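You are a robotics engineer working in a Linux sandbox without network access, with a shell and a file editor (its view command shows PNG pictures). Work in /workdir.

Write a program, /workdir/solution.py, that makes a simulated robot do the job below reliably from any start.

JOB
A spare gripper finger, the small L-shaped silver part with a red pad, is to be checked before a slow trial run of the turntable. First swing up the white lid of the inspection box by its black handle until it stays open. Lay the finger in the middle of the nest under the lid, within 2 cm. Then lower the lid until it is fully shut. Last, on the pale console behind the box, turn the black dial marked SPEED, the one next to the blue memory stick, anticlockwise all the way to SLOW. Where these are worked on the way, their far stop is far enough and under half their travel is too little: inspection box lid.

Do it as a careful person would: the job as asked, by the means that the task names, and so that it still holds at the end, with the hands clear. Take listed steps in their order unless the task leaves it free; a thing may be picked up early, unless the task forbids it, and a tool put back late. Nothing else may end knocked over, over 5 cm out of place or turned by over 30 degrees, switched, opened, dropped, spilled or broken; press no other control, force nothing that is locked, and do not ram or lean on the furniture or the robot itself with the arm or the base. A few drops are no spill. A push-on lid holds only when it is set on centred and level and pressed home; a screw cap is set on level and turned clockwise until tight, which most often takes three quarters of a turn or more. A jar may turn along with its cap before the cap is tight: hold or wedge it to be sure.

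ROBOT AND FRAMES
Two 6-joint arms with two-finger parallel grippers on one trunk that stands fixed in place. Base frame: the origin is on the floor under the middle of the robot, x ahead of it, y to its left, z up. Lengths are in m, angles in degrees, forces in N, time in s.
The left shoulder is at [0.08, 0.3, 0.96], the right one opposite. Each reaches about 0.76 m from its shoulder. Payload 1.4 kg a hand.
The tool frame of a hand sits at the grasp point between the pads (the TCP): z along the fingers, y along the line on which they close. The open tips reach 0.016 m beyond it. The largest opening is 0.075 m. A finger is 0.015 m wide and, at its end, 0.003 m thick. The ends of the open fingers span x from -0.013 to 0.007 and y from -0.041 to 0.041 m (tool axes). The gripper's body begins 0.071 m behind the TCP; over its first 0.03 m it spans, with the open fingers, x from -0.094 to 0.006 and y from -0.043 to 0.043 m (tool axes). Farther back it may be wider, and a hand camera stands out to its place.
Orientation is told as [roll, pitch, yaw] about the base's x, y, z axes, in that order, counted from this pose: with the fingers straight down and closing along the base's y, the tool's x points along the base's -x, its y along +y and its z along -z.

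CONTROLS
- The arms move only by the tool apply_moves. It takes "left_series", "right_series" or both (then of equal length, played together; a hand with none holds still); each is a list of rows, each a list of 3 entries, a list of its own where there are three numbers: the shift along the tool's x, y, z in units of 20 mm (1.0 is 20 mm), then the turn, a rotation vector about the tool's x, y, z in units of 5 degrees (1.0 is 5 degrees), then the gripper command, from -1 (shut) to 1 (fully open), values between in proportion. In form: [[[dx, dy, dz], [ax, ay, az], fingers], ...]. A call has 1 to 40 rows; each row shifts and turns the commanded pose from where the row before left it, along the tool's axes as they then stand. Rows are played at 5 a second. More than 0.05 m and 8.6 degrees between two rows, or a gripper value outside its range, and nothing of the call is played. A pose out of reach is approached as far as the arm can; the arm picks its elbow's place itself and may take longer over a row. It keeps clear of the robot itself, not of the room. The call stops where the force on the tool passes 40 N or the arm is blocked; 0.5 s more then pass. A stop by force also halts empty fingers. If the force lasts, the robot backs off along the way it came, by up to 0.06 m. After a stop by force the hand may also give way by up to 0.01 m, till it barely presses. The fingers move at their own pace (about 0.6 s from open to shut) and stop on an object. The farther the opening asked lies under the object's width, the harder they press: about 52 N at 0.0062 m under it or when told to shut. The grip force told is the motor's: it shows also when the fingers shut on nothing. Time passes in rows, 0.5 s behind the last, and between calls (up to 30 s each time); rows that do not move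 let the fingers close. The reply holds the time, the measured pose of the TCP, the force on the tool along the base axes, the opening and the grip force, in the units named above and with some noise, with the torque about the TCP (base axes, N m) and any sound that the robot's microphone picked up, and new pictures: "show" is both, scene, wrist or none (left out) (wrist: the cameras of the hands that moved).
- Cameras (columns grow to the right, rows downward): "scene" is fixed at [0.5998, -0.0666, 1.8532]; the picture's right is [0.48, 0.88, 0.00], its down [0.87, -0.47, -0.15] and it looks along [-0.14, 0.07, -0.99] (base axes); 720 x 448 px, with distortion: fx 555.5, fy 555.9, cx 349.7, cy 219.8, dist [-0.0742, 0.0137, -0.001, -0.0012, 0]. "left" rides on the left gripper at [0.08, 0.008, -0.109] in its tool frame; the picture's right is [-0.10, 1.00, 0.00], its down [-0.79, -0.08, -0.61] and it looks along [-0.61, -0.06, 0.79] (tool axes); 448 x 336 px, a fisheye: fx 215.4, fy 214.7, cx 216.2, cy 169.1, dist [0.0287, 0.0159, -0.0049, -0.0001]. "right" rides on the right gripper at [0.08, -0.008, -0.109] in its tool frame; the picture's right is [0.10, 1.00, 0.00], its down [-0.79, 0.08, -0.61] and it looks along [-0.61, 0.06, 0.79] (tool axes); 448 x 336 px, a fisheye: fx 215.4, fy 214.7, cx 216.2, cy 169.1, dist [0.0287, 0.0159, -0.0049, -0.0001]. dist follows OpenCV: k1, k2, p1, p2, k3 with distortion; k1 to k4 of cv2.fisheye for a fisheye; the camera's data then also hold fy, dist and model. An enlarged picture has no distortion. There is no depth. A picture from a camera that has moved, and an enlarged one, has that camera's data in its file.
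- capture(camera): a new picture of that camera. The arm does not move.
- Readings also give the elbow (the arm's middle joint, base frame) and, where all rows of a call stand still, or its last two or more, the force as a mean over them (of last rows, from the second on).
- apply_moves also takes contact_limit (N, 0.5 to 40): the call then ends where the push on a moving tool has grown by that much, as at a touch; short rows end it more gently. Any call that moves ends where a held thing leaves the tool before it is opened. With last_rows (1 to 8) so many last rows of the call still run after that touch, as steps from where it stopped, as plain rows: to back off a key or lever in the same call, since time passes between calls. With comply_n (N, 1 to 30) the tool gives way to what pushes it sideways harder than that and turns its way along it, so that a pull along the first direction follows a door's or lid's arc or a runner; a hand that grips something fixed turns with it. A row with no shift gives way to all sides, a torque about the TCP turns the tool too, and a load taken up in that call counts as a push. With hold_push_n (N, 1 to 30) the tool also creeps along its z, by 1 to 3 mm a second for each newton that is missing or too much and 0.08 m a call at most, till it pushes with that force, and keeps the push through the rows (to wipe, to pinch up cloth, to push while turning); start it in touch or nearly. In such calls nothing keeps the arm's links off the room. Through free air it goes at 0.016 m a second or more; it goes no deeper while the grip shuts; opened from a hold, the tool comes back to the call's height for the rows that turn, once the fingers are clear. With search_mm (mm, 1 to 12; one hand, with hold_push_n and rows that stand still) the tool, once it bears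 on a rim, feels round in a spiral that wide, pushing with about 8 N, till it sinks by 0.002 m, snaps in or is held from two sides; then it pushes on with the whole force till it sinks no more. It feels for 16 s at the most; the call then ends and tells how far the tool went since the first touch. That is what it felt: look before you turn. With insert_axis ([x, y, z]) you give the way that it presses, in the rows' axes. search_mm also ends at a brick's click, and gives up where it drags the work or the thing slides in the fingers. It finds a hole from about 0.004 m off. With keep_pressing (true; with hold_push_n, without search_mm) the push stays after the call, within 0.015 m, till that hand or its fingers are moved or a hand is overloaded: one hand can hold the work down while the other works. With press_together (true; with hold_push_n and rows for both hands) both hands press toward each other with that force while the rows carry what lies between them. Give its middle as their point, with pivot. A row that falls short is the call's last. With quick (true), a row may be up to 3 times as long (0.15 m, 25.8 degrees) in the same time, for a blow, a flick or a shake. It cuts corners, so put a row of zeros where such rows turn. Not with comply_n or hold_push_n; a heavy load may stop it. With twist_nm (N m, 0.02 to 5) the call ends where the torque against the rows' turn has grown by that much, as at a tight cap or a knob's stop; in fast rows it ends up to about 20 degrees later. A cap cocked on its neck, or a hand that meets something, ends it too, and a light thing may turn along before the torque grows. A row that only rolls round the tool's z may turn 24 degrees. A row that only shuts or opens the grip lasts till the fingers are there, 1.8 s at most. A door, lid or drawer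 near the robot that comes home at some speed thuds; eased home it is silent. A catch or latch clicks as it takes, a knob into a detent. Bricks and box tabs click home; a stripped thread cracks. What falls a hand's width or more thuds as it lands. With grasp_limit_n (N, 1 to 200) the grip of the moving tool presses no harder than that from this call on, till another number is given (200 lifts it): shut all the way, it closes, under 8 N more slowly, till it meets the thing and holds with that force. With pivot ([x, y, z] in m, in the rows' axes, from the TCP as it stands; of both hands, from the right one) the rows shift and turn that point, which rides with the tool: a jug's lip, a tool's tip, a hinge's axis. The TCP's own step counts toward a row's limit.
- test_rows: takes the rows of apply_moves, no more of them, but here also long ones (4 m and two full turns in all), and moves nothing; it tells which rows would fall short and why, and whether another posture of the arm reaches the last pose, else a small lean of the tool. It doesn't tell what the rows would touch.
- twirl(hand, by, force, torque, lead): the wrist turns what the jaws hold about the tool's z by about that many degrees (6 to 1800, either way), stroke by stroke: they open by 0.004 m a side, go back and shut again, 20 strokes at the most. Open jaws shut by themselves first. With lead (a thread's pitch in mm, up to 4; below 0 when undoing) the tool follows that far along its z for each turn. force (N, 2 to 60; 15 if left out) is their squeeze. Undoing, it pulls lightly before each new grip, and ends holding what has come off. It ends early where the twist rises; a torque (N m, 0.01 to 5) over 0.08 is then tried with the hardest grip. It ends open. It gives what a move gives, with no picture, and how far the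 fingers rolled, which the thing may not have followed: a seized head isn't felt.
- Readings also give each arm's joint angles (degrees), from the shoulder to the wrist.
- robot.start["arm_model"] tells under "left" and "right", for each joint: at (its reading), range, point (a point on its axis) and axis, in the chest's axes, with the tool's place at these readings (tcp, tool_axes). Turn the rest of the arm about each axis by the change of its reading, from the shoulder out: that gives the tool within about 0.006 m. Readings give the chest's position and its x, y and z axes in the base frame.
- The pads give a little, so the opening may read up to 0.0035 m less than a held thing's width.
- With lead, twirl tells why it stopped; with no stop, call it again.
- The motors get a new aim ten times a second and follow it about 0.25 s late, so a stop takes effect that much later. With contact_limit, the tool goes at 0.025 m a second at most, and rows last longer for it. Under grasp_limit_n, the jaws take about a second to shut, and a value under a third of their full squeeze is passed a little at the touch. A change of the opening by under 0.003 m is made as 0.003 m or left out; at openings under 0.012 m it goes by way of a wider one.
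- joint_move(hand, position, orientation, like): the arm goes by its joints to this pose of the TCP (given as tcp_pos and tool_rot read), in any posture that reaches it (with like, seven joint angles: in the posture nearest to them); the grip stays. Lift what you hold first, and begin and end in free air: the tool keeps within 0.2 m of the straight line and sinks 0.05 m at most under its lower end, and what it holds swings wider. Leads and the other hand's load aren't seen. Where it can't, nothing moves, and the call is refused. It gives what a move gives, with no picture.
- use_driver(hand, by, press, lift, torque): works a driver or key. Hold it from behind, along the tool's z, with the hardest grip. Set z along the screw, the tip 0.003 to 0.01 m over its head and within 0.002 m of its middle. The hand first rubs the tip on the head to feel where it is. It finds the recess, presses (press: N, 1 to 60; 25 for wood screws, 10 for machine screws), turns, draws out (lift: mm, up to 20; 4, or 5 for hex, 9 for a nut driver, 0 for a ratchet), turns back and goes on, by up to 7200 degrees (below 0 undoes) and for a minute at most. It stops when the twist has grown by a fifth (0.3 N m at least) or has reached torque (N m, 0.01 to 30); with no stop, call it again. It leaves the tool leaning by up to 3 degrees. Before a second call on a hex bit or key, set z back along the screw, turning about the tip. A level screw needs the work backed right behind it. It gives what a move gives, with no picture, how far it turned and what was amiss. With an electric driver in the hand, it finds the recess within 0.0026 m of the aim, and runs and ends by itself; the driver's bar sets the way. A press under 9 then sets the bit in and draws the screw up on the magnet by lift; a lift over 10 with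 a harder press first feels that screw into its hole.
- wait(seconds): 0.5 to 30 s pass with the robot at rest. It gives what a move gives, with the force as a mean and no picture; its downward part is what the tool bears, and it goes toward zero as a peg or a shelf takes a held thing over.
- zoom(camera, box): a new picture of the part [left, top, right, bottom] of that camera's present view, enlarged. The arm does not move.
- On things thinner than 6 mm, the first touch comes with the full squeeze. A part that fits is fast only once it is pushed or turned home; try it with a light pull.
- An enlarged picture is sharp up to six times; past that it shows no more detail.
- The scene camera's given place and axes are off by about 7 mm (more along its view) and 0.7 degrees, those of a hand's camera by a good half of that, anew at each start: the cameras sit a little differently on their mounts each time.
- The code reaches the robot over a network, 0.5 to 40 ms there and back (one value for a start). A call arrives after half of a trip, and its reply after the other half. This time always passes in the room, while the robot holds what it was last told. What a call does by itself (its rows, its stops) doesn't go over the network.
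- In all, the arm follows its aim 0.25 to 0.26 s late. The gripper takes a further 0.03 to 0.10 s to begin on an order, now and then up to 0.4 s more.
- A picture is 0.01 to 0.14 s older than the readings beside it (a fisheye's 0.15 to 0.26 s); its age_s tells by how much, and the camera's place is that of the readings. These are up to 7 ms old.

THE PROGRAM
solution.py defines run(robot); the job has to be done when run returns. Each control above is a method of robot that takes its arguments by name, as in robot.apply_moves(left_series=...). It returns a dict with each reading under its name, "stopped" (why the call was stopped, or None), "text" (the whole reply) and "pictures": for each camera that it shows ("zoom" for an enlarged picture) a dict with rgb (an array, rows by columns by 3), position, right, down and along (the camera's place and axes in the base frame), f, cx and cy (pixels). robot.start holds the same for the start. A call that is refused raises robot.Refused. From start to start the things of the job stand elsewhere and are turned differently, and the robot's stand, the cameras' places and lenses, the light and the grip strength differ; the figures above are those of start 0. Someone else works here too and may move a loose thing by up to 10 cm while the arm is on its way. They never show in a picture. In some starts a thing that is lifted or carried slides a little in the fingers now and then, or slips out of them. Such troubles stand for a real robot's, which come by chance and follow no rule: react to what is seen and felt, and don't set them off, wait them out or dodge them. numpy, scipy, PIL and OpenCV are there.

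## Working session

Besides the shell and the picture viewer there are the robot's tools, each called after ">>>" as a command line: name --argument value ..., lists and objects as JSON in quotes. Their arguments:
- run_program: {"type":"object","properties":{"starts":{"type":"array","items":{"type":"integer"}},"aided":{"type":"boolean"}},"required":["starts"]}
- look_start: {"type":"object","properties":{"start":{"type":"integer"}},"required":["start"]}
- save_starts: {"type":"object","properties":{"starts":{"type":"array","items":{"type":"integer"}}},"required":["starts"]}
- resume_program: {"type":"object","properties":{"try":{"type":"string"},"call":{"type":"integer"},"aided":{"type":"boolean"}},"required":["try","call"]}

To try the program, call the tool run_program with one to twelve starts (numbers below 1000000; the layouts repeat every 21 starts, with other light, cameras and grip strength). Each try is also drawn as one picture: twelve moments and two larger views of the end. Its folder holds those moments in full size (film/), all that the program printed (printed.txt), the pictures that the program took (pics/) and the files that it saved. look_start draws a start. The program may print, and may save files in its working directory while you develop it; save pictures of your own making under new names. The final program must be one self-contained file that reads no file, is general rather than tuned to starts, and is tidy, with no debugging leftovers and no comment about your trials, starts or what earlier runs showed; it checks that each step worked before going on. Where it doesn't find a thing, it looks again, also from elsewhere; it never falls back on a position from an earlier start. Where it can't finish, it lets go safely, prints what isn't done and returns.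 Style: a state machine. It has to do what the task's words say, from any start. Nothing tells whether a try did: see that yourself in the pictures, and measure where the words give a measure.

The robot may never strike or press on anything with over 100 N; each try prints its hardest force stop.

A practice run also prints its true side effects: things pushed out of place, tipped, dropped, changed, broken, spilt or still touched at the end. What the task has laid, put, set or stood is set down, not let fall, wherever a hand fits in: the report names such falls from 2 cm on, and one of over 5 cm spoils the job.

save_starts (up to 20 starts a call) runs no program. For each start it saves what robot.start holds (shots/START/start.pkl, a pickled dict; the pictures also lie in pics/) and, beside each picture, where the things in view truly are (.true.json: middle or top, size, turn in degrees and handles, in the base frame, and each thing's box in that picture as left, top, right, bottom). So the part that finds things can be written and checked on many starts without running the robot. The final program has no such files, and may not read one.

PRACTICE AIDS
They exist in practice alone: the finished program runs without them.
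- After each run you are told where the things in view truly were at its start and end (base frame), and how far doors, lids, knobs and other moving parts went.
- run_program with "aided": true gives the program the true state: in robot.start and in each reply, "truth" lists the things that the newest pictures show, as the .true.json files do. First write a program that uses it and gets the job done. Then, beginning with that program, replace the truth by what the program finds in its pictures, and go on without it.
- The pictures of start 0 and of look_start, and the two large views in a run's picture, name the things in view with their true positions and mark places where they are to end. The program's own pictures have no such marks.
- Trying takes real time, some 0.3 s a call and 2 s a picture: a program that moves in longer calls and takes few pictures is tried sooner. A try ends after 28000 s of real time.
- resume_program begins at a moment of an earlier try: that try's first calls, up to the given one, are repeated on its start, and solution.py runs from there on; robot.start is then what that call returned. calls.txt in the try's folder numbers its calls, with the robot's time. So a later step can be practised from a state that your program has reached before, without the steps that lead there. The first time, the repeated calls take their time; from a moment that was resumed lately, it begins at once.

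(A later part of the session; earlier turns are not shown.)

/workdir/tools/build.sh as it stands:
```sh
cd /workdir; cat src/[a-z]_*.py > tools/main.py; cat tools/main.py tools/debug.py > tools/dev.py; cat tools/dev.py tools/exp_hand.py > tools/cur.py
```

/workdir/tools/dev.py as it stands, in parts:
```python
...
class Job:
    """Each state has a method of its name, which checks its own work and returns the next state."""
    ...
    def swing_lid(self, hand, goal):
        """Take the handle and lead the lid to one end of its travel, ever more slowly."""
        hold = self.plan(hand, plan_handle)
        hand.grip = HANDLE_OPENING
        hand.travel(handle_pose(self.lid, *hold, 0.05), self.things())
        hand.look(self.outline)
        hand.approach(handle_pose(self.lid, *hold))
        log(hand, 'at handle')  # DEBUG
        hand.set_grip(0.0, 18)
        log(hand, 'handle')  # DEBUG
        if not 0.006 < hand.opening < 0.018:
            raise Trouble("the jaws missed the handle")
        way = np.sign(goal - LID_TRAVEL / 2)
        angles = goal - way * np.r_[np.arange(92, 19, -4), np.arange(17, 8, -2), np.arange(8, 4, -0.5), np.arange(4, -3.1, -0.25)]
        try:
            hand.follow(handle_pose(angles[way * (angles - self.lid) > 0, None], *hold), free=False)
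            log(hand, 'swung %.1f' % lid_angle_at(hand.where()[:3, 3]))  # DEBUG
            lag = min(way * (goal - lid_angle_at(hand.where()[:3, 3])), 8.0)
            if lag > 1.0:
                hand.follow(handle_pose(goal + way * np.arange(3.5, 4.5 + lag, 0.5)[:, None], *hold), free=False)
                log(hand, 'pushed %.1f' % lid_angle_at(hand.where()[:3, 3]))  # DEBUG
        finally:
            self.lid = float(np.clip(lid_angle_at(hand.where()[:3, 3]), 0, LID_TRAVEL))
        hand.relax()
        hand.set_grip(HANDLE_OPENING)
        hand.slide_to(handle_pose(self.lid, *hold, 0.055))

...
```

>>> run_program --starts '[312,401,402,406,413,415,416,418]'

```text
start 312: the program ran to its end; ended at 233 s after 80 calls; force stops 0; side effects: none; picture: runs/026_start312/film.png
truly, at the start (base frame, m): inspection box lid middle [0.59, 0.066, 0.874], turned to -0.0 degrees (shut 0.0, open 95.0); gripper finger middle [0.737, 0.24, 0.808], turned -90.0 degrees; speed dial middle [0.582, -0.256, 0.872], turned to 50.0 degrees (shut 0.0, open 100.0); check button middle [0.54, 0.153, 0.831], slid to -0.0 (shut 0.0, open 0.003); memory stick middle [0.52, -0.256, 0.89], turned -180.0 degrees; save button middle [0.528, -0.145, 0.863], slid to -0.0 (shut 0.0, open 0.003); reset button middle [0.58, -0.145, 0.863], slid to -0.0 (shut 0.0, open 0.003); direction dial middle [0.664, -0.256, 0.872], turned to 0.0 degrees (shut 0.0, open 90.0); home button middle [0.632, -0.145, 0.863], slid to -0.0 (shut 0.0, open 0.003); socket screw middle [0.722, 0.145, 0.805], turned 68.0 degrees; socket screw middle [0.728, 0.078, 0.805], turned -112.0 degrees; start button middle [0.684, -0.145, 0.863], slid to -0.0 (shut 0.0, open 0.003); mode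 dial middle [0.741, -0.256, 0.872], turned to 0.0 degrees (shut 0.0, open 90.0)
truly, at the end (base frame, m): inspection box lid middle [0.59, 0.066, 0.874], turned to -0.0 degrees (shut 0.0, open 95.0); gripper finger middle [0.593, 0.06, 0.832], turned -171.0 degrees; inspection box nest top [0.59, 0.063, 0.824], turned -180.0 degrees; speed dial middle [0.582, -0.256, 0.872], turned to -0.0 degrees (shut 0.0, open 100.0); memory stick middle [0.52, -0.256, 0.89], turned -180.0 degrees; save button middle [0.528, -0.145, 0.863], slid to -0.0 (shut 0.0, open 0.003); check button middle [0.54, 0.153, 0.831], slid to -0.0 (shut 0.0, open 0.003); reset button middle [0.58, -0.145, 0.863], slid to -0.0 (shut 0.0, open 0.003); home button middle [0.632, -0.145, 0.863], slid to -0.0 (shut 0.0, open 0.003); direction dial middle [0.664, -0.256, 0.872], turned to 0.0 degrees (shut 0.0, open 90.0); start button middle [0.684, -0.145, 0.863], slid to -0.0 (shut 0.0, open 0.003)
truly, parts that move: inspection box lid turns from 0 (shut) to 95 (open) degrees: -0 at the start, -0 to 94.5 on the way, -0 at the end; speed dial turns from 0 (shut) to 100 (open) degrees: 50 at the start, -0 to 50 on the way, -0 at the end; check button slides from 0 (shut) to 3 (open) mm: -0 at the start, -0 to -0 on the way, -0 at the end; save button slides from 0 (shut) to 3 (open) mm: -0 at the start, -0 to -0 on the way, -0 at the end; reset button slides from 0 (shut) to 3 (open) mm: -0 at the start, -0 to -0 on the way, -0 at the end; direction dial turns from 0 (shut) to 90 (open) degrees: 0 at the start, 0 to 0 on the way, 0 at the end; home button slides from 0 (shut) to 3 (open) mm: -0 at the start, -0 to -0 on the way, -0 at the end; start button slides from 0 (shut) to 3 (open) mm: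 -0 at the start, -0 to -0 on the way, -0 at the end

start 401: the program ran to its end; ended at 242 s after 81 calls; force stops 0; side effects: none; picture: runs/026_start401/film.png
truly, at the start (base frame, m): inspection box lid middle [0.64, 0.116, 0.874], turned to -0.0 degrees (shut 0.0, open 95.0); gripper finger middle [0.721, 0.332, 0.808], turned -90.0 degrees; speed dial middle [0.632, -0.206, 0.872], turned to 50.0 degrees (shut 0.0, open 100.0); check button middle [0.59, 0.203, 0.831], slid to -0.0 (shut 0.0, open 0.003); memory stick middle [0.57, -0.206, 0.89], turned -180.0 degrees; save button middle [0.578, -0.095, 0.863], slid to -0.0 (shut 0.0, open 0.003); reset button middle [0.63, -0.095, 0.863], slid to -0.0 (shut 0.0, open 0.003); socket screw middle [0.772, 0.195, 0.805], turned 68.0 degrees; direction dial middle [0.714, -0.206, 0.872], turned to 0.0 degrees (shut 0.0, open 90.0); home button middle [0.682, -0.095, 0.863], slid to -0.0 (shut 0.0, open 0.003); socket screw middle [0.778, 0.128, 0.805], turned -112.0 degrees
truly, at the end (base frame, m): inspection box lid middle [0.64, 0.116, 0.874], turned to -0.0 degrees (shut 0.0, open 95.0); speed dial middle [0.632, -0.206, 0.872], turned to -0.0 degrees (shut 0.0, open 100.0); memory stick middle [0.57, -0.206, 0.89], turned 180.0 degrees; check button middle [0.59, 0.203, 0.831], slid to -0.0 (shut 0.0, open 0.003); save button middle [0.578, -0.095, 0.863], slid to -0.0 (shut 0.0, open 0.003); reset button middle [0.63, -0.095, 0.863], slid to -0.0 (shut 0.0, open 0.003); direction dial middle [0.714, -0.206, 0.872], turned to 0.0 degrees (shut 0.0, open 90.0)
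truly, parts that move: inspection box lid turns from 0 (shut) to 95 (open) degrees: -0 at the start, -0 to 95 on the way, -0 at the end; speed dial turns from 0 (shut) to 100 (open) degrees: 50 at the start, -0 to 50 on the way, -0 at the end; check button slides from 0 (shut) to 3 (open) mm: -0 at the start, -0 to -0 on the way, -0 at the end; save button slides from 0 (shut) to 3 (open) mm: -0 at the start, -0 to -0 on the way, -0 at the end; reset button slides from 0 (shut) to 3 (open) mm: -0 at the start, -0 to -0 on the way, -0 at the end; direction dial turns from 0 (shut) to 90 (open) degrees: 0 at the start, 0 to 0 on the way, 0 at the end; home button slides from 0 (shut) to 3 (open) mm: -0 at the start, -0 to -0 on the way, -0 at the end; start button slides from 0 (shut) to 3 (open) mm: -0 at the start, -0 to -0 on the way, -0 at the end

start 402: the program ran to its end; ended at 222 s after 78 calls; force stops 0; side effects: none; picture: runs/026_start402/film.png
truly, at the start (base frame, m): inspection box lid middle [0.59, 0.066, 0.874], turned to -0.0 degrees (shut 0.0, open 95.0); gripper finger middle [0.591, 0.228, 0.808], turned -90.0 degrees; speed dial middle [0.582, -0.256, 0.872], turned to 50.0 degrees (shut 0.0, open 100.0); check button middle [0.54, 0.153, 0.831], slid to -0.0 (shut 0.0, open 0.003); memory stick middle [0.52, -0.256, 0.89], turned -180.0 degrees; save button middle [0.528, -0.145, 0.863], slid to -0.0 (shut 0.0, open 0.003); reset button middle [0.58, -0.145, 0.863], slid to -0.0 (shut 0.0, open 0.003); direction dial middle [0.664, -0.256, 0.872], turned to 0.0 degrees (shut 0.0, open 90.0); home button middle [0.632, -0.145, 0.863], slid to -0.0 (shut 0.0, open 0.003); socket screw middle [0.722, 0.145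, 0.805], turned 68.0 degrees; socket screw middle [0.728, 0.078, 0.805], turned -112.0 degrees; start button middle [0.684, -0.145, 0.863], slid to -0.0 (shut 0.0, open 0.003); mode dial middle [0.741, -0.256, 0.872], turned to 0.0 degrees (shut 0.0, open 90.0)
truly, at the end (base frame, m): inspection box lid middle [0.59, 0.066, 0.874], turned to 0.2 degrees (shut 0.0, open 95.0); gripper finger middle [0.593, 0.067, 0.832], turned -161.0 degrees; inspection box nest top [0.59, 0.063, 0.824], turned -180.0 degrees; speed dial middle [0.582, -0.256, 0.872], turned to -0.0 degrees (shut 0.0, open 100.0); memory stick middle [0.52, -0.256, 0.89], turned -180.0 degrees; save button middle [0.528, -0.145, 0.863], slid to -0.0 (shut 0.0, open 0.003); check button middle [0.54, 0.153, 0.831], slid to -0.0 (shut 0.0, open 0.003); reset button middle [0.58, -0.145, 0.863], slid to -0.0 (shut 0.0, open 0.003); home button middle [0.632, -0.145, 0.863], slid to -0.0 (shut 0.0, open 0.003); direction dial middle [0.664, -0.256, 0.872], turned to 0.0 degrees (shut 0.0, open 90.0); start button middle [0.684, -0.145, 0.863], slid to -0.0 (shut 0.0, open 0.003)
truly, parts that move: inspection box lid turns from 0 (shut) to 95 (open) degrees: -0 at the start, -0 to 95 on the way, 0.2 at the end; speed dial turns from 0 (shut) to 100 (open) degrees: 50 at the start, -0 to 50 on the way, -0 at the end; check button slides from 0 (shut) to 3 (open) mm: -0 at the start, -0 to -0 on the way, -0 at the end; save button slides from 0 (shut) to 3 (open) mm: -0 at the start, -0 to -0 on the way, -0 at the end; reset button slides from 0 (shut) to 3 (open) mm: -0 at the start, -0 to -0 on the way, -0 at the end; direction dial turns from 0 (shut) to 90 (open) degrees: 0 at the start, 0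 to 0 on the way, 0 at the end; home button slides from 0 (shut) to 3 (open) mm: -0 at the start, -0 to -0 on the way, -0 at the end; start button slides from 0 (shut) to 3 (open) mm: -0 at the start, -0 to -0 on the way, -0 at the end

start 406: the program ran to its end; ended at 234 s after 78 calls; force stops 0; side effects: none; picture: runs/026_start406/film.png
truly, at the start (base frame, m): inspection box lid middle [0.64, 0.066, 0.874], turned to -0.0 degrees (shut 0.0, open 95.0); gripper finger middle [0.64, 0.256, 0.808], turned -90.0 degrees; speed dial middle [0.632, -0.256, 0.872], turned to 50.0 degrees (shut 0.0, open 100.0); check button middle [0.59, 0.153, 0.831], slid to -0.0 (shut 0.0, open 0.003); memory stick middle [0.57, -0.256, 0.89], turned -180.0 degrees; save button middle [0.578, -0.145, 0.863], slid to -0.0 (shut 0.0, open 0.003); reset button middle [0.63, -0.145, 0.863], slid to -0.0 (shut 0.0, open 0.003); home button middle [0.682, -0.145, 0.863], slid to -0.0 (shut 0.0, open 0.003); direction dial middle [0.714, -0.256, 0.872], turned to 0.0 degrees (shut 0.0, open 90.0); socket screw middle [0.772, 0.145, 0.805], turned 68.0 degrees; socket screw middle [0.778, 0.078, 0.805], turned -112.0 degrees
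truly, at the end (base frame, m): inspection box lid middle [0.64, 0.066, 0.874], turned to -0.0 degrees (shut 0.0, open 95.0); gripper finger middle [0.642, 0.062, 0.832], turned -150.0 degrees; inspection box nest top [0.64, 0.063, 0.824], turned -180.0 degrees; speed dial middle [0.632, -0.256, 0.872], turned to -0.0 degrees (shut 0.0, open 100.0); memory stick middle [0.57, -0.256, 0.89], turned -180.0 degrees; save button middle [0.578, -0.145, 0.863], slid to -0.0 (shut 0.0, open 0.003); check button middle [0.59, 0.153, 0.831], slid to -0.0 (shut 0.0, open 0.003); reset button middle [0.63, -0.145, 0.863], slid to -0.0 (shut 0.0, open 0.003); home button middle [0.682, -0.145, 0.863], slid to -0.0 (shut 0.0, open 0.003); direction dial middle [0.714, -0.256, 0.872], turned to 0.0 degrees (shut 0.0, open 90.0)
truly, parts that move: inspection box lid turns from 0 (shut) to 95 (open) degrees: -0 at the start, -0 to 94.9 on the way, -0 at the end; speed dial turns from 0 (shut) to 100 (open) degrees: 50 at the start, -0 to 50 on the way, -0 at the end; check button slides from 0 (shut) to 3 (open) mm: -0 at the start, -0 to -0 on the way, -0 at the end; save button slides from 0 (shut) to 3 (open) mm: -0 at the start, -0 to -0 on the way, -0 at the end; reset button slides from 0 (shut) to 3 (open) mm: -0 at the start, -0 to -0 on the way, -0 at the end; home button slides from 0 (shut) to 3 (open) mm: -0 at the start, -0 to -0 on the way, -0 at the end; direction dial turns from 0 (shut) to 90 (open) degrees: 0 at the start, 0 to 0 on the way, 0 at the end; start button slides from 0 (shut) to 3 (open) mm: -0 at the start, -0 to -0 on the way, -0 at the end

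start 413: the program ran to its end; ended at 312 s after 103 calls; force stops 0; side effects: none; picture: runs/026_start413/film.png
truly, at the start (base frame, m): inspection box lid middle [0.59, 0.116, 0.874], turned to -0.0 degrees (shut 0.0, open 95.0); gripper finger middle [0.735, 0.292, 0.808], turned -90.0 degrees; speed dial middle [0.582, -0.206, 0.872], turned to 50.0 degrees (shut 0.0, open 100.0); check button middle [0.54, 0.203, 0.831], slid to -0.0 (shut 0.0, open 0.003); memory stick middle [0.52, -0.206, 0.89], turned -180.0 degrees; save button middle [0.528, -0.095, 0.863], slid to -0.0 (shut 0.0, open 0.003); reset button middle [0.58, -0.095, 0.863], slid to -0.0 (shut 0.0, open 0.003); socket screw middle [0.722, 0.195, 0.805], turned 68.0 degrees; direction dial middle [0.664, -0.206, 0.872], turned to 0.0 degrees (shut 0.0, open 90.0); socket screw middle [0.728, 0.128, 0.805], turned -112.0 degrees; home button middle [0.632, -0.095, 0.863], slid to -0.0 (shut 0.0, open 0.003); start button middle [0.684, -0.095, 0.863], slid to -0.0 (shut 0.0, open 0.003); mode dial middle [0.741, -0.206, 0.872], turned to 0.0 degrees (shut 0.0, open 90.0)
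truly, at the end (base frame, m): inspection box lid middle [0.59, 0.116, 0.874], turned to -0.0 degrees (shut 0.0, open 95.0); gripper finger middle [0.593, 0.11, 0.832], turned -169.0 degrees; inspection box nest top [0.59, 0.113, 0.824], turned -180.0 degrees; speed dial middle [0.582, -0.206, 0.872], turned to -0.0 degrees (shut 0.0, open 100.0); memory stick middle [0.52, -0.206, 0.89], turned -180.0 degrees; check button middle [0.54, 0.203, 0.831], slid to -0.0 (shut 0.0, open 0.003); save button middle [0.528, -0.095, 0.863], slid to -0.0 (shut 0.0, open 0.003); reset button middle [0.58, -0.095, 0.863], slid to -0.0 (shut 0.0, open 0.003); direction dial middle [0.664, -0.206, 0.872], turned to 0.0 degrees (shut 0.0, open 90.0); home button middle [0.632, -0.095, 0.863], slid to -0.0 (shut 0.0, open 0.003)
truly, parts that move: inspection box lid turns from 0 (shut) to 95 (open) degrees: -0 at the start, -0 to 94.9 on the way, -0 at the end; speed dial turns from 0 (shut) to 100 (open) degrees: 50 at the start, -0 to 50 on the way, -0 at the end; check button slides from 0 (shut) to 3 (open) mm: -0 at the start, -0 to -0 on the way, -0 at the end; save button slides from 0 (shut) to 3 (open) mm: -0 at the start, -0 to -0 on the way, -0 at the end; reset button slides from 0 (shut) to 3 (open) mm: -0 at the start, -0 to -0 on the way, -0 at the end; direction dial turns from 0 (shut) to 90 (open) degrees: 0 at the start, 0 to 0 on the way, 0 at the end; home button slides from 0 (shut) to 3 (open) mm: -0 at the start, -0 to -0 on the way, -0 at the end; start button slides from 0 (shut) to 3 (open) mm: -0 at the start, -0 to -0 on the way, -0 at the end
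Could not pick up the finger: the finger is no longer where it was.

start 415: the program ran to its end; ended at 232 s after 77 calls; force stops 0; side effects: none; picture: runs/026_start415/film.png
truly, at the start (base frame, m): inspection box lid middle [0.64, 0.116, 0.874], turned to -0.0 degrees (shut 0.0, open 95.0); gripper finger middle [0.642, 0.271, 0.808], turned -90.0 degrees; speed dial middle [0.632, -0.206, 0.872], turned to 50.0 degrees (shut 0.0, open 100.0); check button middle [0.59, 0.203, 0.831], slid to -0.0 (shut 0.0, open 0.003); memory stick middle [0.57, -0.206, 0.89], turned -180.0 degrees; save button middle [0.578, -0.095, 0.863], slid to -0.0 (shut 0.0, open 0.003); reset button middle [0.63, -0.095, 0.863], slid to -0.0 (shut 0.0, open 0.003); socket screw middle [0.772, 0.195, 0.805], turned 68.0 degrees; direction dial middle [0.714, -0.206, 0.872], turned to 0.0 degrees (shut 0.0, open 90.0); socket screw middle [0.778, 0.128, 0.805], turned -112.0 degrees; home button middle [0.682, -0.095, 0.863], slid to -0.0 (shut 0.0, open 0.003)
truly, at the end (base frame, m): inspection box lid middle [0.64, 0.116, 0.874], turned to -0.0 degrees (shut 0.0, open 95.0); speed dial middle [0.632, -0.206, 0.872], turned to -0.0 degrees (shut 0.0, open 100.0); memory stick middle [0.57, -0.206, 0.89], turned 180.0 degrees; check button middle [0.59, 0.203, 0.831], slid to -0.0 (shut 0.0, open 0.003); save button middle [0.578, -0.095, 0.863], slid to -0.0 (shut 0.0, open 0.003); reset button middle [0.63, -0.095, 0.863], slid to -0.0 (shut 0.0, open 0.003); direction dial middle [0.714, -0.206, 0.872], turned to 0.0 degrees (shut 0.0, open 90.0)
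truly, parts that move: inspection box lid turns from 0 (shut) to 95 (open) degrees: -0 at the start, -0 to 95 on the way, -0 at the end; speed dial turns from 0 (shut) to 100 (open) degrees: 50 at the start, -0 to 50 on the way, -0 at the end; check button slides from 0 (shut) to 3 (open) mm: -0 at the start, -0 to -0 on the way, -0 at the end; save button slides from 0 (shut) to 3 (open) mm: -0 at the start, -0 to -0 on the way, -0 at the end; reset button slides from 0 (shut) to 3 (open) mm: -0 at the start, -0 to -0 on the way, -0 at the end; direction dial turns from 0 (shut) to 90 (open) degrees: 0 at the start, 0 to 0 on the way, 0 at the end; home button slides from 0 (shut) to 3 (open) mm: -0 at the start, -0 to -0 on the way, -0 at the end; start button slides from 0 (shut) to 3 (open) mm: -0 at the start, -0 to -0 on the way, -0 at the end

start 416: the program ran to its end; ended at 226 s after 79 calls; force stops 0; side effects: none; picture: runs/026_start416/film.png
truly, at the start (base frame, m): inspection box lid middle [0.37, 0.535, 0.874], turned to -0.0 degrees (shut 0.0, open 95.0); gripper finger middle [0.354, 0.723, 0.808], turned -45.0 degrees; speed dial middle [0.593, 0.301, 0.872], turned to 50.0 degrees (shut 0.0, open 100.0); check button middle [0.274, 0.561, 0.831], slid to -0.0 (shut 0.0, open 0.003); socket screw middle [0.408, 0.684, 0.805], turned 113.0 degrees; socket screw middle [0.46, 0.641, 0.805], turned -67.0 degrees; iron plate middle [0.502, 0.742, 0.816], turned -139.0 degrees; save button middle [0.476, 0.342, 0.863], slid to -0.0 (shut 0.0, open 0.003); reset button middle [0.513, 0.378, 0.863], slid to -0.0 (shut 0.0, open 0.003); iron plate middle [0.587, 0.636, 0.816], turned -133.0 degrees; home button middle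 [0.549, 0.415, 0.863], slid to -0.0 (shut 0.0, open 0.003); start button middle [0.586, 0.452, 0.863], slid to -0.0 (shut 0.0, open 0.003)
truly, at the end (base frame, m): inspection box lid middle [0.37, 0.535, 0.874], turned to -0.0 degrees (shut 0.0, open 95.0); inspection box nest top [0.373, 0.532, 0.824], turned -135.0 degrees; speed dial middle [0.593, 0.301, 0.872], turned to -0.0 degrees (shut 0.0, open 100.0); save button middle [0.476, 0.342, 0.863], slid to -0.0 (shut 0.0, open 0.003); reset button middle [0.513, 0.378, 0.863], slid to -0.0 (shut 0.0, open 0.003); memory stick middle [0.549, 0.257, 0.89], turned -135.0 degrees; check button middle [0.274, 0.561, 0.831], slid to -0.0 (shut 0.0, open 0.003); home button middle [0.549, 0.415, 0.863], slid to -0.0 (shut 0.0, open 0.003); start button middle [0.586, 0.452, 0.863], slid to -0.0 (shut 0.0, open 0.003); direction dial middle [0.651, 0.359, 0.872], turned to 0.0 degrees (shut 0.0, open 90.0); socket screw middle [0.46, 0.641, 0.805], turned -67.0 degrees; socket screw middle [0.408, 0.684, 0.805], turned 113.0 degrees; mode dial middle [0.705, 0.414, 0.872], turned to 0.0 degrees (shut 0.0, open 90.0)
truly, parts that move: inspection box lid turns from 0 (shut) to 95 (open) degrees: -0 at the start, -0 to 94 on the way, -0 at the end; speed dial turns from 0 (shut) to 100 (open) degrees: 50 at the start, -0 to 50 on the way, -0 at the end; check button slides from 0 (shut) to 3 (open) mm: -0 at the start, -0 to -0 on the way, -0 at the end; save button slides from 0 (shut) to 3 (open) mm: -0 at the start, -0 to -0 on the way, -0 at the end; reset button slides from 0 (shut) to 3 (open) mm: -0 at the start, -0 to -0 on the way, -0 at the end; home button slides from 0 (shut) to 3 (open) mm: -0 at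 the start, -0 to -0 on the way, -0 at the end; start button slides from 0 (shut) to 3 (open) mm: -0 at the start, -0 to -0 on the way, -0 at the end; direction dial turns from 0 (shut) to 90 (open) degrees: 0 at the start, 0 to 0 on the way, 0 at the end

start 418: the program ran to its end; ended at 238 s after 77 calls; force stops 0; side effects: none; picture: runs/026_start418/film.png
truly, at the start (base frame, m): inspection box lid middle [0.64, 0.116, 0.874], turned to -0.0 degrees (shut 0.0, open 95.0); gripper finger middle [0.686, 0.327, 0.808], turned -90.0 degrees; speed dial middle [0.632, -0.206, 0.872], turned to 50.0 degrees (shut 0.0, open 100.0); check button middle [0.59, 0.203, 0.831], slid to -0.0 (shut 0.0, open 0.003); memory stick middle [0.57, -0.206, 0.89], turned -180.0 degrees; save button middle [0.578, -0.095, 0.863], slid to -0.0 (shut 0.0, open 0.003); reset button middle [0.63, -0.095, 0.863], slid to -0.0 (shut 0.0, open 0.003); socket screw middle [0.772, 0.195, 0.805], turned 68.0 degrees; direction dial middle [0.714, -0.206, 0.872], turned to 0.0 degrees (shut 0.0, open 90.0); socket screw middle [0.778, 0.128, 0.805], turned -112.0 degrees; home button middle [0.682, -0.095, 0.863], slid to -0.0 (shut 0.0, open 0.003)
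truly, at the end (base frame, m): inspection box lid middle [0.64, 0.116, 0.874], turned to -0.0 degrees (shut 0.0, open 95.0); speed dial middle [0.632, -0.206, 0.872], turned to -0.0 degrees (shut 0.0, open 100.0); memory stick middle [0.57, -0.206, 0.89], turned -180.0 degrees; check button middle [0.59, 0.203, 0.831], slid to -0.0 (shut 0.0, open 0.003); save button middle [0.578, -0.095, 0.863], slid to -0.0 (shut 0.0, open 0.003); reset button middle [0.63, -0.095, 0.863], slid to -0.0 (shut 0.0, open 0.003); direction dial middle [0.714, -0.206, 0.872], turned to 0.0 degrees (shut 0.0, open 90.0)
truly, parts that move: inspection box lid turns from 0 (shut) to 95 (open) degrees: -0 at the start, -0 to 95 on the way, -0 at the end; speed dial turns from 0 (shut) to 100 (open) degrees: 50 at the start, -0 to 50 on the way, -0 at the end; check button slides from 0 (shut) to 3 (open) mm: -0 at the start, -0 to -0 on the way, -0 at the end; save button slides from 0 (shut) to 3 (open) mm: -0 at the start, -0 to -0 on the way, -0 at the end; reset button slides from 0 (shut) to 3 (open) mm: -0 at the start, -0 to -0 on the way, -0 at the end; direction dial turns from 0 (shut) to 90 (open) degrees: 0 at the start, 0 to 0 on the way, 0 at the end; home button slides from 0 (shut) to 3 (open) mm: -0 at the start, -0 to -0 on the way, -0 at the end; start button slides from 0 (shut) to 3 (open) mm: -0 at the start, -0 to -0 on the way, -0 at the end
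```

```bash
cd /workdir/runs; for d in 026_*; do echo == $d; grep -E "TROUBLE|ODD|THUD|swung|pushed|^   lid|^   dial|tile|DRAW" $d/log.txt | cut -c1-170; done; cat 026_start402/log.txt | cut -c1-220 | sed -n 1,200p | grep -A14 SHUT_LID
```

```text
== 026_start312
   lid 0.0 share 0.42
   swung 90.6 t 50.5 at [   6.9 -152.3  942.5] hd 8 pitch 11 aim-tool [  3. -11. -21.] F [-1.7, 0.5, 4.9] T [0.02, 0.36, 0.08] open 0.01 gf 22.8 []
ODD right 53.4 [] [ 8. 25.  2.] [-3.  2.  1.] [ 14.  39. 120. -75.  78.  83.]
   pushed 95.1 t 53.4 at [   6.4 -160.5  935.5] hd 13 pitch 8 aim-tool [  4. -11. -24.] F [-2.2, -0.4, 4.8] T [0.03, 0.44, 0.18] open 0.01 gf 22.5 []
   lid 93.7 share 0.53
   tile [0.04 0.22 0.8 ] share 0.00 None
   tile [0.14 0.22 0.8 ] share 0.45 [147. 174. 808.] yaw 0 up 1
   tile [0.  0.  0.8] share 0.44 [  3.4  -6.2 832.2] yaw -81 up 1
   lid 93.8 share 0.46
   swung -2.6 t 174.0 at [  7.5  43.6 916.8] hd 0 pitch 60 aim-tool [  2.   2. -12.] F [-3.9, -3.9, 2.6] T [0.02, 0.1, 0.13] open 0.01 gf 17.4 []
   lid 0.0 share 0.37
   dial 51.0 share 0.32
   dial -0.7 share 0.45
== 026_start401
   lid 0.6 share 0.50
   swung 93.4 t 45.6 at [ -18.2 -161.4  942.5] hd 173 pitch -8 aim-tool [ -3.  -1. -18.] F [-4.2, 4.6, 2.9] T [-0.01, 0.19, 0.17] open 0.0102 gf 18.2 []
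   pushed 95.0 t 47.5 at [ -18.1 -164.7  940.2] hd 174 pitch -10 aim-tool [ -4.  -3. -21.] F [-5.1, 5.3, 4.2] T [-0.06, 0.26, -0.11] open 0.0102 gf 19.1 []
   lid 95.0 share 0.44
   tile [0.04 0.22 0.8 ] share 0.41 [ 80.8 215.7 808. ] yaw 0 up 1
   tile [0.  0.  0.8] share 0.47 [  2.6  -3.7 831.7] yaw -61 up 1
   lid 95.0 share 0.28
   swung -2.8 t 159.5 at [-21.6  36.9 911.5] hd -1 pitch 84 aim-tool [ 0.  8. -8.] F [0.2, -2.2, 1.4] T [0.19, 0.08, 0.27] open 0.0099 gf 21.3 []
   lid 0.4 share 0.40
   dial 48.6 share 0.31
   dial -1.5 share 0.35
== 026_start402
   lid 0.1 share 0.27
   swung 94.7 t 51.2 at [   8.4 -156.7  932.9] hd 2 pitch 12 aim-tool [  0.  -7. -12.] F [-0.1, 1.8, 2.1] T [-0.14, 0.19, -0.13] open 0.0099 gf 21.5 []
   lid 94.6 share 0.40
   tile [0.04 0.22 0.8 ] share 0.47 [  0.9 161.5 808. ] yaw 0 up 1
   tile [0.  0.  0.8] share 0.44 [  3.9   0.3 831.7] yaw -70 up 1
   lid 94.9 share 0.46
   swung -1.6 t 164.6 at [  9.9  40.3 917.4] hd -1 pitch 64 aim-tool [ -1.   4. -12.] F [-5.9, -6.8, 1.7] T [0.09, 0.1, 0.09] open 0.0099 gf 16.1 []
   lid 0.0 share 0.37
   dial 44.7 share 0.29
   dial -1.0 share 0.45
== 026_start406
   lid 0.0 share 0.36
   swung 92.6 t 46.9 at [   7.6 -153.8  936.9] hd 2 pitch 21 aim-tool [  2. -10. -17.] F [0.1, 1.6, 2.8] T [0.03, 0.15, 0.08] open 0.01 gf 21.6 []
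   pushed 95.8 t 49.1 at [   7.6 -159.4  931.9] hd 2 pitch 20 aim-tool [  2. -10. -18.] F [0.7, 2.5, 3.1] T [0.02, 0.2, 0.03] open 0.01 gf 21.5 []
   lid 94.1 share 0.53
   tile [0.04 0.22 0.8 ] share 0.50 [ -0.1 189.5 808.1] yaw 0 up 1
   tile [0.  0.  0.8] share 0.44 [  2.1  -4.7 831.8] yaw -59 up 1
   lid 94.3 share 0.60
   swung -2.2 t 166.7 at [  5.8  42.2 916.8] hd -1 pitch 53 aim-tool [  3.   3. -12.] F [-12.0, -10.3, 1.8] T [0.11, -0.14, 0.13] open 0.0099 gf 17.0 []
   lid 0.5 share 0.29
   dial 48.2 share 0.30
   dial -1.8 share 0.33
== 026_start413
   lid 0.0 share 0.42
   swung 91.6 t 54.2 at [  -5.6 -153.1  939.6] hd 7 pitch 11 aim-tool [  5. -10. -18.] F [-2.9, -0.3, 4.1] T [-0.04, 0.31, -0.02] open 0.0101 gf 22.4 []
   pushed 95.3 t 56.7 at [  -5.8 -159.7  933.9] hd 10 pitch 8 aim-tool [  5. -11. -21.] F [-2.2, -0.5, 4.2] T [-0.01, 0.34, 0.05] open 0.0101 gf 22.3 []
   lid 94.3 share 0.47
   tile [0.04 0.22 0.8 ] share 0.00 None
   tile [0.12 0.18 0.8 ] share 0.53 [144.9 175.9 808.1] yaw 0 up 1
TROUBLE the finger is no longer where it was
   tile [0.14 0.18 0.8 ] share 0.49 [233.7 168.5 808.2] yaw -11 up 1
DRAW_FINGER 114.4 85.5
   tile [0.14 0.2  0.8 ] share 0.48 [166.7 186.  808. ] yaw -14 up 1
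   tile [0.  0.  0.8] share 0.50 [  3.9  -6.6 831.7] yaw -79 up 1
   lid 94.7 share 0.47
   swung -2.3 t 231.8 at [ -1.3  41.2 916. ] hd -0 pitch 60 aim-tool [ -0.   3. -11.] F [-7.2, -8.7, 0.3] T [0.18, -0.04, 0.1] open 0.0099 gf 16.4 []
   lid 0.0 share 0.41
   dial 49.3 share 0.29
   dial 1.6 share 0.29
== 026_start415
   lid 0.9 share 0.51
   swung 93.7 t 47.2 at [ -18.8 -160.3  940.2] hd 176 pitch -8 aim-tool [ -3.  -3. -15.] F [-4.6, 3.8, 3.0] T [0.01, 0.24, 0.08] open 0.0098 gf 22.5 []
   pushed 95.2 t 49.0 at [ -18.7 -163.   937.9] hd 175 pitch -9 aim-tool [ -3.  -4. -17.] F [-10.2, 10.3, 5.5] T [-0.12, 0.4, -0.26] open 0.0098 gf 23.8 []
   lid 95.0 share 0.63
   tile [0.04 0.22 0.8 ] share 0.52 [  2.1 154.9 807.9] yaw 1 up 1
   tile [0.  0.  0.8] share 0.47 [  1.1  -5.  831.6] yaw -61 up 1
   lid 95.0 share 0.39
   swung -2.5 t 152.4 at [-19.6  36.2 911.6] hd -1 pitch 84 aim-tool [-2.  8. -8.] F [7.6, -2.9, 1.2] T [0.18, 0.19, 0.26] open 0.0098 gf 22.4 []
   lid 0.0 share 0.58
   dial 47.7 share 0.29
   dial -1.4 share 0.39
== 026_start416
   lid 0.7 share 0.49
   swung 94.9 t 52.5 at [   9.8 -159.5  935.3] hd 1 pitch 12 aim-tool [ 3. -3. -9.] F [-5.1, 1.4, 2.9] T [-0.08, 0.08, 0.0] open 0.0099 gf 18.6 []
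   lid 94.5 share 0.48
   tile [0.04 0.22 0.8 ] share 0.00 None
   tile [0.1  0.16 0.8 ] share 0.53 [121.9 144.9 808. ] yaw 0 up 1
   tile [0.  0.  0.8] share 0.50 [  1.4  -3.5 831.7] yaw -81 up 1
   lid 94.3 share 0.50
THUD 166.4
   swung -1.9 t 166.4 at [ 11.8  40.4 916.4] hd -0 pitch 70 aim-tool [ -5.   0. -10.] F [-1.6, -6.2, 6.1] T [0.09, 0.2, 0.19] open 0.0099 gf 30.9 ['heard: thud']
   lid 0.6 share 0.52
   dial 48.9 share 0.38
   dial 0.7 share 0.36
== 026_start418
   lid 0.5 share 0.48
   swung 94.2 t 47.2 at [ -20.  -159.9  938. ] hd 177 pitch -8 aim-tool [ -1.  -3. -13.] F [-1.7, 1.8, 3.3] T [0.03, 0.31, 0.07] open 0.0098 gf 18.6 []
   lid 95.0 share 0.55
   tile [0.04 0.22 0.8 ] share 0.47 [ 46.3 210.7 808.1] yaw 0 up 1
   tile [0.  0.  0.8] share 0.45 [  2.7  -7.1 831.8] yaw -59 up 1
   lid 95.0 share 0.63
   swung -2.1 t 158.6 at [-19.7  41.8 917. ] hd 0 pitch 85 aim-tool [ -1.   3. -13.] F [-3.1, -0.6, 3.2] T [0.14, 0.25, -0.02] open 0.0098 gf 20.6 []
   lid 0.0 share 0.58
   dial 47.3 share 0.30
   dial -2.1 share 0.31
SHUT_LID 120.8 72.7
      travel [ 1.3  0.5 -4.5] [-0.   1.1 -0.9  0.6 -0.   0.1] [ 1.  1. -1. -1. -1. -1.]
   look right moved [ 0.4 -0.8 -0. ] dq [-0.2  0.3 -0.2  1.  -0.2  0.1] share [0.37] mount 0.65
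   lid 94.9 share 0.46
  plan right 1.5949154203780394 [  0.01  65.   -10.   -75.  ]
      travel [ 0.7  0.2 -0.7] [-0.1  0.2 -0.3  0.2 -0.3  0.1] [-1.  1.  1. -1. -1.  1.]
   look right moved [2.6 0.9 0.3] dq [ 0.1  0.5 -0.5  1.2  0.1  1.2] share [0.38] mount 0.65
      approach [ 0.6 -0.9 -0.7] [-3.0, -1.8, 1.2]
   at handle t 147.7 at [  10.6 -157.7  934. ] hd 0 pitch 13 aim-tool [ 1.  1. -7.] F [-3.0, -1.8, 1.2] T [0.04, -0.05, 0.02] open 0.0378 gf 0.1 []
   handle t 151.2 at [  10.6 -156.8  935.4] hd 2 pitch 14 aim-tool [ 1.  0. -8.] F [-4.5, -2.9, 1.8] T [0.0, 0.09, 0.0] open 0.0099 gf 16.6 []
   swung -1.6 t 164.6 at [  9.9  40.3 917.4] hd -1 pitch 64 aim-tool [ -1.   4. -12.] F [-5.9, -6.8, 1.7] T [0.09, 0.1, 0.09] open 0.0099 gf 16.1 []
      travel [-0.5 -0.8  1. ] [-0.   0.  -0.3  0.5  0.   0.1] [-1. -1. -1.  1. -1.  1.]
   look right moved [-0.8 -1.  -1.2] dq [ 0.2  0.4 -0.2  1.3  0.3  0.8] share [0.38] mount 0.65
   lid 0.0 share 0.37
TURN_DIAL 120.8 174.1
```

```bash
cd /workdir; sed -i 's/np.arange(4, -3.1, -0.25)\]/np.arange(4, -4.1, -0.25)]/; s/np.arange(3.5, 4.5 + lag, 0.5)/np.arange(4.5, 5.1 + lag, 0.5)/' src/h_job.py; sh tools/build.sh; cp tools/dev.py solution.py; cat >> solution.py <<'E'

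Job.cell_in_scene=lambda self: False
E
grep -n "arange(4" solution.py; cat runs/026_start416/calls.txt | sed -n 40,62p | cut -c1-150
```

```text
1325:        angles = goal - way * np.r_[np.arange(92, 19, -4), np.arange(17, 8, -2), np.arange(8, 4, -0.5), np.arange(4, -4.1, -0.25)]
1331:                hand.follow(handle_pose(goal + way * np.arange(4.5, 5.1 + lag, 0.5)[:, None], *hold), free=False)
40 127.4 s apply_moves
41 128.4 s wait
42 128.5 s capture
43 142.8 s apply_moves
44 143.9 s apply_moves
45 144.9 s wait
46 144.9 s capture
47 147.8 s apply_moves
48 149.1 s apply_moves
49 150.0 s apply_moves
50 152.9 s apply_moves
51 161.5 s apply_moves
52 166.4 s apply_moves
53 167.1 s apply_moves
54 168.2 s apply_moves
55 170.4 s apply_moves
56 175.8 s apply_moves
57 176.8 s wait
58 176.8 s capture
59 184.6 s apply_moves
60 185.6 s wait
61 185.6 s capture
62 187.1 s zoom
```

>>> run_program --starts '[399,404,416]'

```text
start 399: the program ran to its end; ended at 263 s after 100 calls; force stops 0; side effects: none; picture: runs/027_start399/film.png
truly, at the start (base frame, m): inspection box lid middle [0.59, 0.016, 0.874], turned to -0.0 degrees (shut 0.0, open 95.0); gripper finger middle [0.698, 0.267, 0.808], turned -90.0 degrees; speed dial middle [0.582, -0.306, 0.872], turned to 50.0 degrees (shut 0.0, open 100.0); memory stick middle [0.52, -0.306, 0.89], turned -180.0 degrees; save button middle [0.528, -0.195, 0.863], slid to -0.0 (shut 0.0, open 0.003); check button middle [0.54, 0.103, 0.831], slid to -0.0 (shut 0.0, open 0.003); reset button middle [0.58, -0.195, 0.863], slid to -0.0 (shut 0.0, open 0.003); home button middle [0.632, -0.195, 0.863], slid to -0.0 (shut 0.0, open 0.003); direction dial middle [0.664, -0.306, 0.872], turned to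 0.0 degrees (shut 0.0, open 90.0); start button middle [0.684, -0.195, 0.863], slid to -0.0 (shut 0.0, open 0.003); socket screw middle [0.722, 0.095, 0.805], turned 68.0 degrees; mode dial middle [0.741, -0.306, 0.872], turned to 0.0 degrees (shut 0.0, open 90.0); socket screw middle [0.728, 0.028, 0.805], turned -112.0 degrees
truly, at the end (base frame, m): inspection box lid middle [0.59, 0.016, 0.874], turned to -0.0 degrees (shut 0.0, open 95.0); gripper finger middle [0.594, 0.017, 0.832], turned -161.0 degrees; inspection box nest top [0.59, 0.013, 0.824], turned -180.0 degrees; speed dial middle [0.582, -0.306, 0.872], turned to -0.0 degrees (shut 0.0, open 100.0); memory stick middle [0.52, -0.306, 0.89], turned -180.0 degrees; save button middle [0.528, -0.195, 0.863], slid to -0.0 (shut 0.0, open 0.003); reset button middle [0.58, -0.195, 0.863], slid to -0.0 (shut 0.0, open 0.003); check button middle [0.54, 0.103, 0.831], slid to -0.0 (shut 0.0, open 0.003); home button middle [0.632, -0.195, 0.863], slid to -0.0 (shut 0.0, open 0.003); direction dial middle [0.664, -0.306, 0.872], turned to 0.0 degrees (shut 0.0, open 90.0); start button middle [0.684, -0.195, 0.863], slid to -0.0 (shut 0.0, open 0.003)
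truly, parts that move: inspection box lid turns from 0 (shut) to 95 (open) degrees: -0 at the start, -0 to 94.1 on the way, -0 at the end; speed dial turns from 0 (shut) to 100 (open) degrees: 50 at the start, -0 to 50 on the way, -0 at the end; save button slides from 0 (shut) to 3 (open) mm: -0 at the start, -0 to -0 on the way, -0 at the end; check button slides from 0 (shut) to 3 (open) mm: -0 at the start, -0 to -0 on the way, -0 at the end; reset button slides from 0 (shut) to 3 (open) mm: -0 at the start, -0 to -0 on the way, -0 at the end; home button slides from 0 (shut) to 3 (open) mm: -0 at the start, -0 to -0 on the way, -0 at the end; direction dial turns from 0 (shut) to 90 (open) degrees: 0 at the start, 0 to 0 on the way, 0 at the end; start button slides from 0 (shut) to 3 (open) mm: -0 at the start, -0 to -0 on the way, -0 at the end

start 404: the program ran to its end; ended at 255 s after 99 calls; force stops 0; side effects: none; picture: runs/027_start404/film.png
truly, at the start (base frame, m): inspection box lid middle [0.59, 0.066, 0.874], turned to -0.0 degrees (shut 0.0, open 95.0); gripper finger middle [0.716, 0.263, 0.808], turned -90.0 degrees; speed dial middle [0.582, -0.256, 0.872], turned to 50.0 degrees (shut 0.0, open 100.0); check button middle [0.54, 0.153, 0.831], slid to -0.0 (shut 0.0, open 0.003); memory stick middle [0.52, -0.256, 0.89], turned -180.0 degrees; save button middle [0.528, -0.145, 0.863], slid to -0.0 (shut 0.0, open 0.003); reset button middle [0.58, -0.145, 0.863], slid to -0.0 (shut 0.0, open 0.003); direction dial middle [0.664, -0.256, 0.872], turned to 0.0 degrees (shut 0.0, open 90.0); home button middle [0.632, -0.145, 0.863], slid to -0.0 (shut 0.0, open 0.003); socket screw middle [0.722, 0.145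, 0.805], turned 68.0 degrees; socket screw middle [0.728, 0.078, 0.805], turned -112.0 degrees; start button middle [0.684, -0.145, 0.863], slid to -0.0 (shut 0.0, open 0.003); mode dial middle [0.741, -0.256, 0.872], turned to 0.0 degrees (shut 0.0, open 90.0)
truly, at the end (base frame, m): inspection box lid middle [0.59, 0.066, 0.874], turned to 0.1 degrees (shut 0.0, open 95.0); gripper finger middle [0.59, 0.063, 0.832], turned -160.0 degrees; inspection box nest top [0.59, 0.063, 0.824], turned -180.0 degrees; speed dial middle [0.582, -0.256, 0.872], turned to -0.0 degrees (shut 0.0, open 100.0); memory stick middle [0.52, -0.256, 0.89], turned -180.0 degrees; save button middle [0.528, -0.145, 0.863], slid to -0.0 (shut 0.0, open 0.003); check button middle [0.54, 0.153, 0.831], slid to -0.0 (shut 0.0, open 0.003); reset button middle [0.58, -0.145, 0.863], slid to -0.0 (shut 0.0, open 0.003); direction dial middle [0.664, -0.256, 0.872], turned to 0.0 degrees (shut 0.0, open 90.0); home button middle [0.632, -0.145, 0.863], slid to -0.0 (shut 0.0, open 0.003); start button middle [0.684, -0.145, 0.863], slid to -0.0 (shut 0.0, open 0.003)
truly, parts that move: inspection box lid turns from 0 (shut) to 95 (open) degrees: -0 at the start, -0 to 95 on the way, 0.1 at the end; speed dial turns from 0 (shut) to 100 (open) degrees: 50 at the start, -0 to 50 on the way, -0 at the end; check button slides from 0 (shut) to 3 (open) mm: -0 at the start, -0 to -0 on the way, -0 at the end; save button slides from 0 (shut) to 3 (open) mm: -0 at the start, -0 to -0 on the way, -0 at the end; reset button slides from 0 (shut) to 3 (open) mm: -0 at the start, -0 to -0 on the way, -0 at the end; direction dial turns from 0 (shut) to 90 (open) degrees: 0 at the start, 0 to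 0 on the way, 0 at the end; home button slides from 0 (shut) to 3 (open) mm: -0 at the start, -0 to -0 on the way, -0 at the end; start button slides from 0 (shut) to 3 (open) mm: -0 at the start, -0 to -0 on the way, -0 at the end

start 416: the program ran to its end; ended at 382 s after 123 calls; force stops 0; side effects: none; picture: runs/027_start416/film.png
truly, at the start (base frame, m): inspection box lid middle [0.37, 0.535, 0.874], turned to -0.0 degrees (shut 0.0, open 95.0); gripper finger middle [0.354, 0.723, 0.808], turned -45.0 degrees; speed dial middle [0.593, 0.301, 0.872], turned to 50.0 degrees (shut 0.0, open 100.0); check button middle [0.274, 0.561, 0.831], slid to -0.0 (shut 0.0, open 0.003); socket screw middle [0.408, 0.684, 0.805], turned 113.0 degrees; socket screw middle [0.46, 0.641, 0.805], turned -67.0 degrees; iron plate middle [0.502, 0.742, 0.816], turned -139.0 degrees; save button middle [0.476, 0.342, 0.863], slid to -0.0 (shut 0.0, open 0.003); reset button middle [0.513, 0.378, 0.863], slid to -0.0 (shut 0.0, open 0.003); iron plate middle [0.587, 0.636, 0.816], turned -133.0 degrees; home button middle [0.549, 0.415, 0.863], slid to -0.0 (shut 0.0, open 0.003); start button middle [0.586, 0.452, 0.863], slid to -0.0 (shut 0.0, open 0.003)
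truly, at the end (base frame, m): inspection box lid middle [0.37, 0.535, 0.874], turned to -0.0 degrees (shut 0.0, open 95.0); inspection box nest top [0.373, 0.532, 0.824], turned -135.0 degrees; speed dial middle [0.593, 0.301, 0.872], turned to -0.0 degrees (shut 0.0, open 100.0); save button middle [0.476, 0.342, 0.863], slid to -0.0 (shut 0.0, open 0.003); reset button middle [0.513, 0.378, 0.863], slid to -0.0 (shut 0.0, open 0.003); memory stick middle [0.549, 0.257, 0.89], turned -135.0 degrees; check button middle [0.274, 0.561, 0.831], slid to -0.0 (shut 0.0, open 0.003); home button middle [0.549, 0.415, 0.863], slid to -0.0 (shut 0.0, open 0.003); start button middle [0.586, 0.452, 0.863], slid to -0.0 (shut 0.0, open 0.003); direction dial middle [0.651, 0.359, 0.872], turned to 0.0 degrees (shut 0.0, open 90.0); socket screw middle [0.46, 0.641, 0.805], turned -67.0 degrees; socket screw middle [0.408, 0.684, 0.805], turned 114.0 degrees; mode dial middle [0.705, 0.414, 0.872], turned to 0.0 degrees (shut 0.0, open 90.0)
truly, parts that move: inspection box lid turns from 0 (shut) to 95 (open) degrees: -0 at the start, -0 to 95 on the way, -0 at the end; speed dial turns from 0 (shut) to 100 (open) degrees: 50 at the start, -0 to 50.4 on the way, -0 at the end; check button slides from 0 (shut) to 3 (open) mm: -0 at the start, -0 to -0 on the way, -0 at the end; save button slides from 0 (shut) to 3 (open) mm: -0 at the start, -0 to -0 on the way, -0 at the end; reset button slides from 0 (shut) to 3 (open) mm: -0 at the start, -0 to -0 on the way, -0 at the end; home button slides from 0 (shut) to 3 (open) mm: -0 at the start, -0 to -0 on the way, -0 at the end; start button slides from 0 (shut) to 3 (open) mm: -0 at the start, -0 to -0 on the way, -0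 at the end; direction dial turns from 0 (shut) to 90 (open) degrees: 0 at the start, 0 to 0 on the way, 0 at the end
Could not draw the finger within reach: it is out of reach.
Could not draw the finger within reach: it is out of reach.
Could not pick up the finger: the finger is no longer where it was.
```

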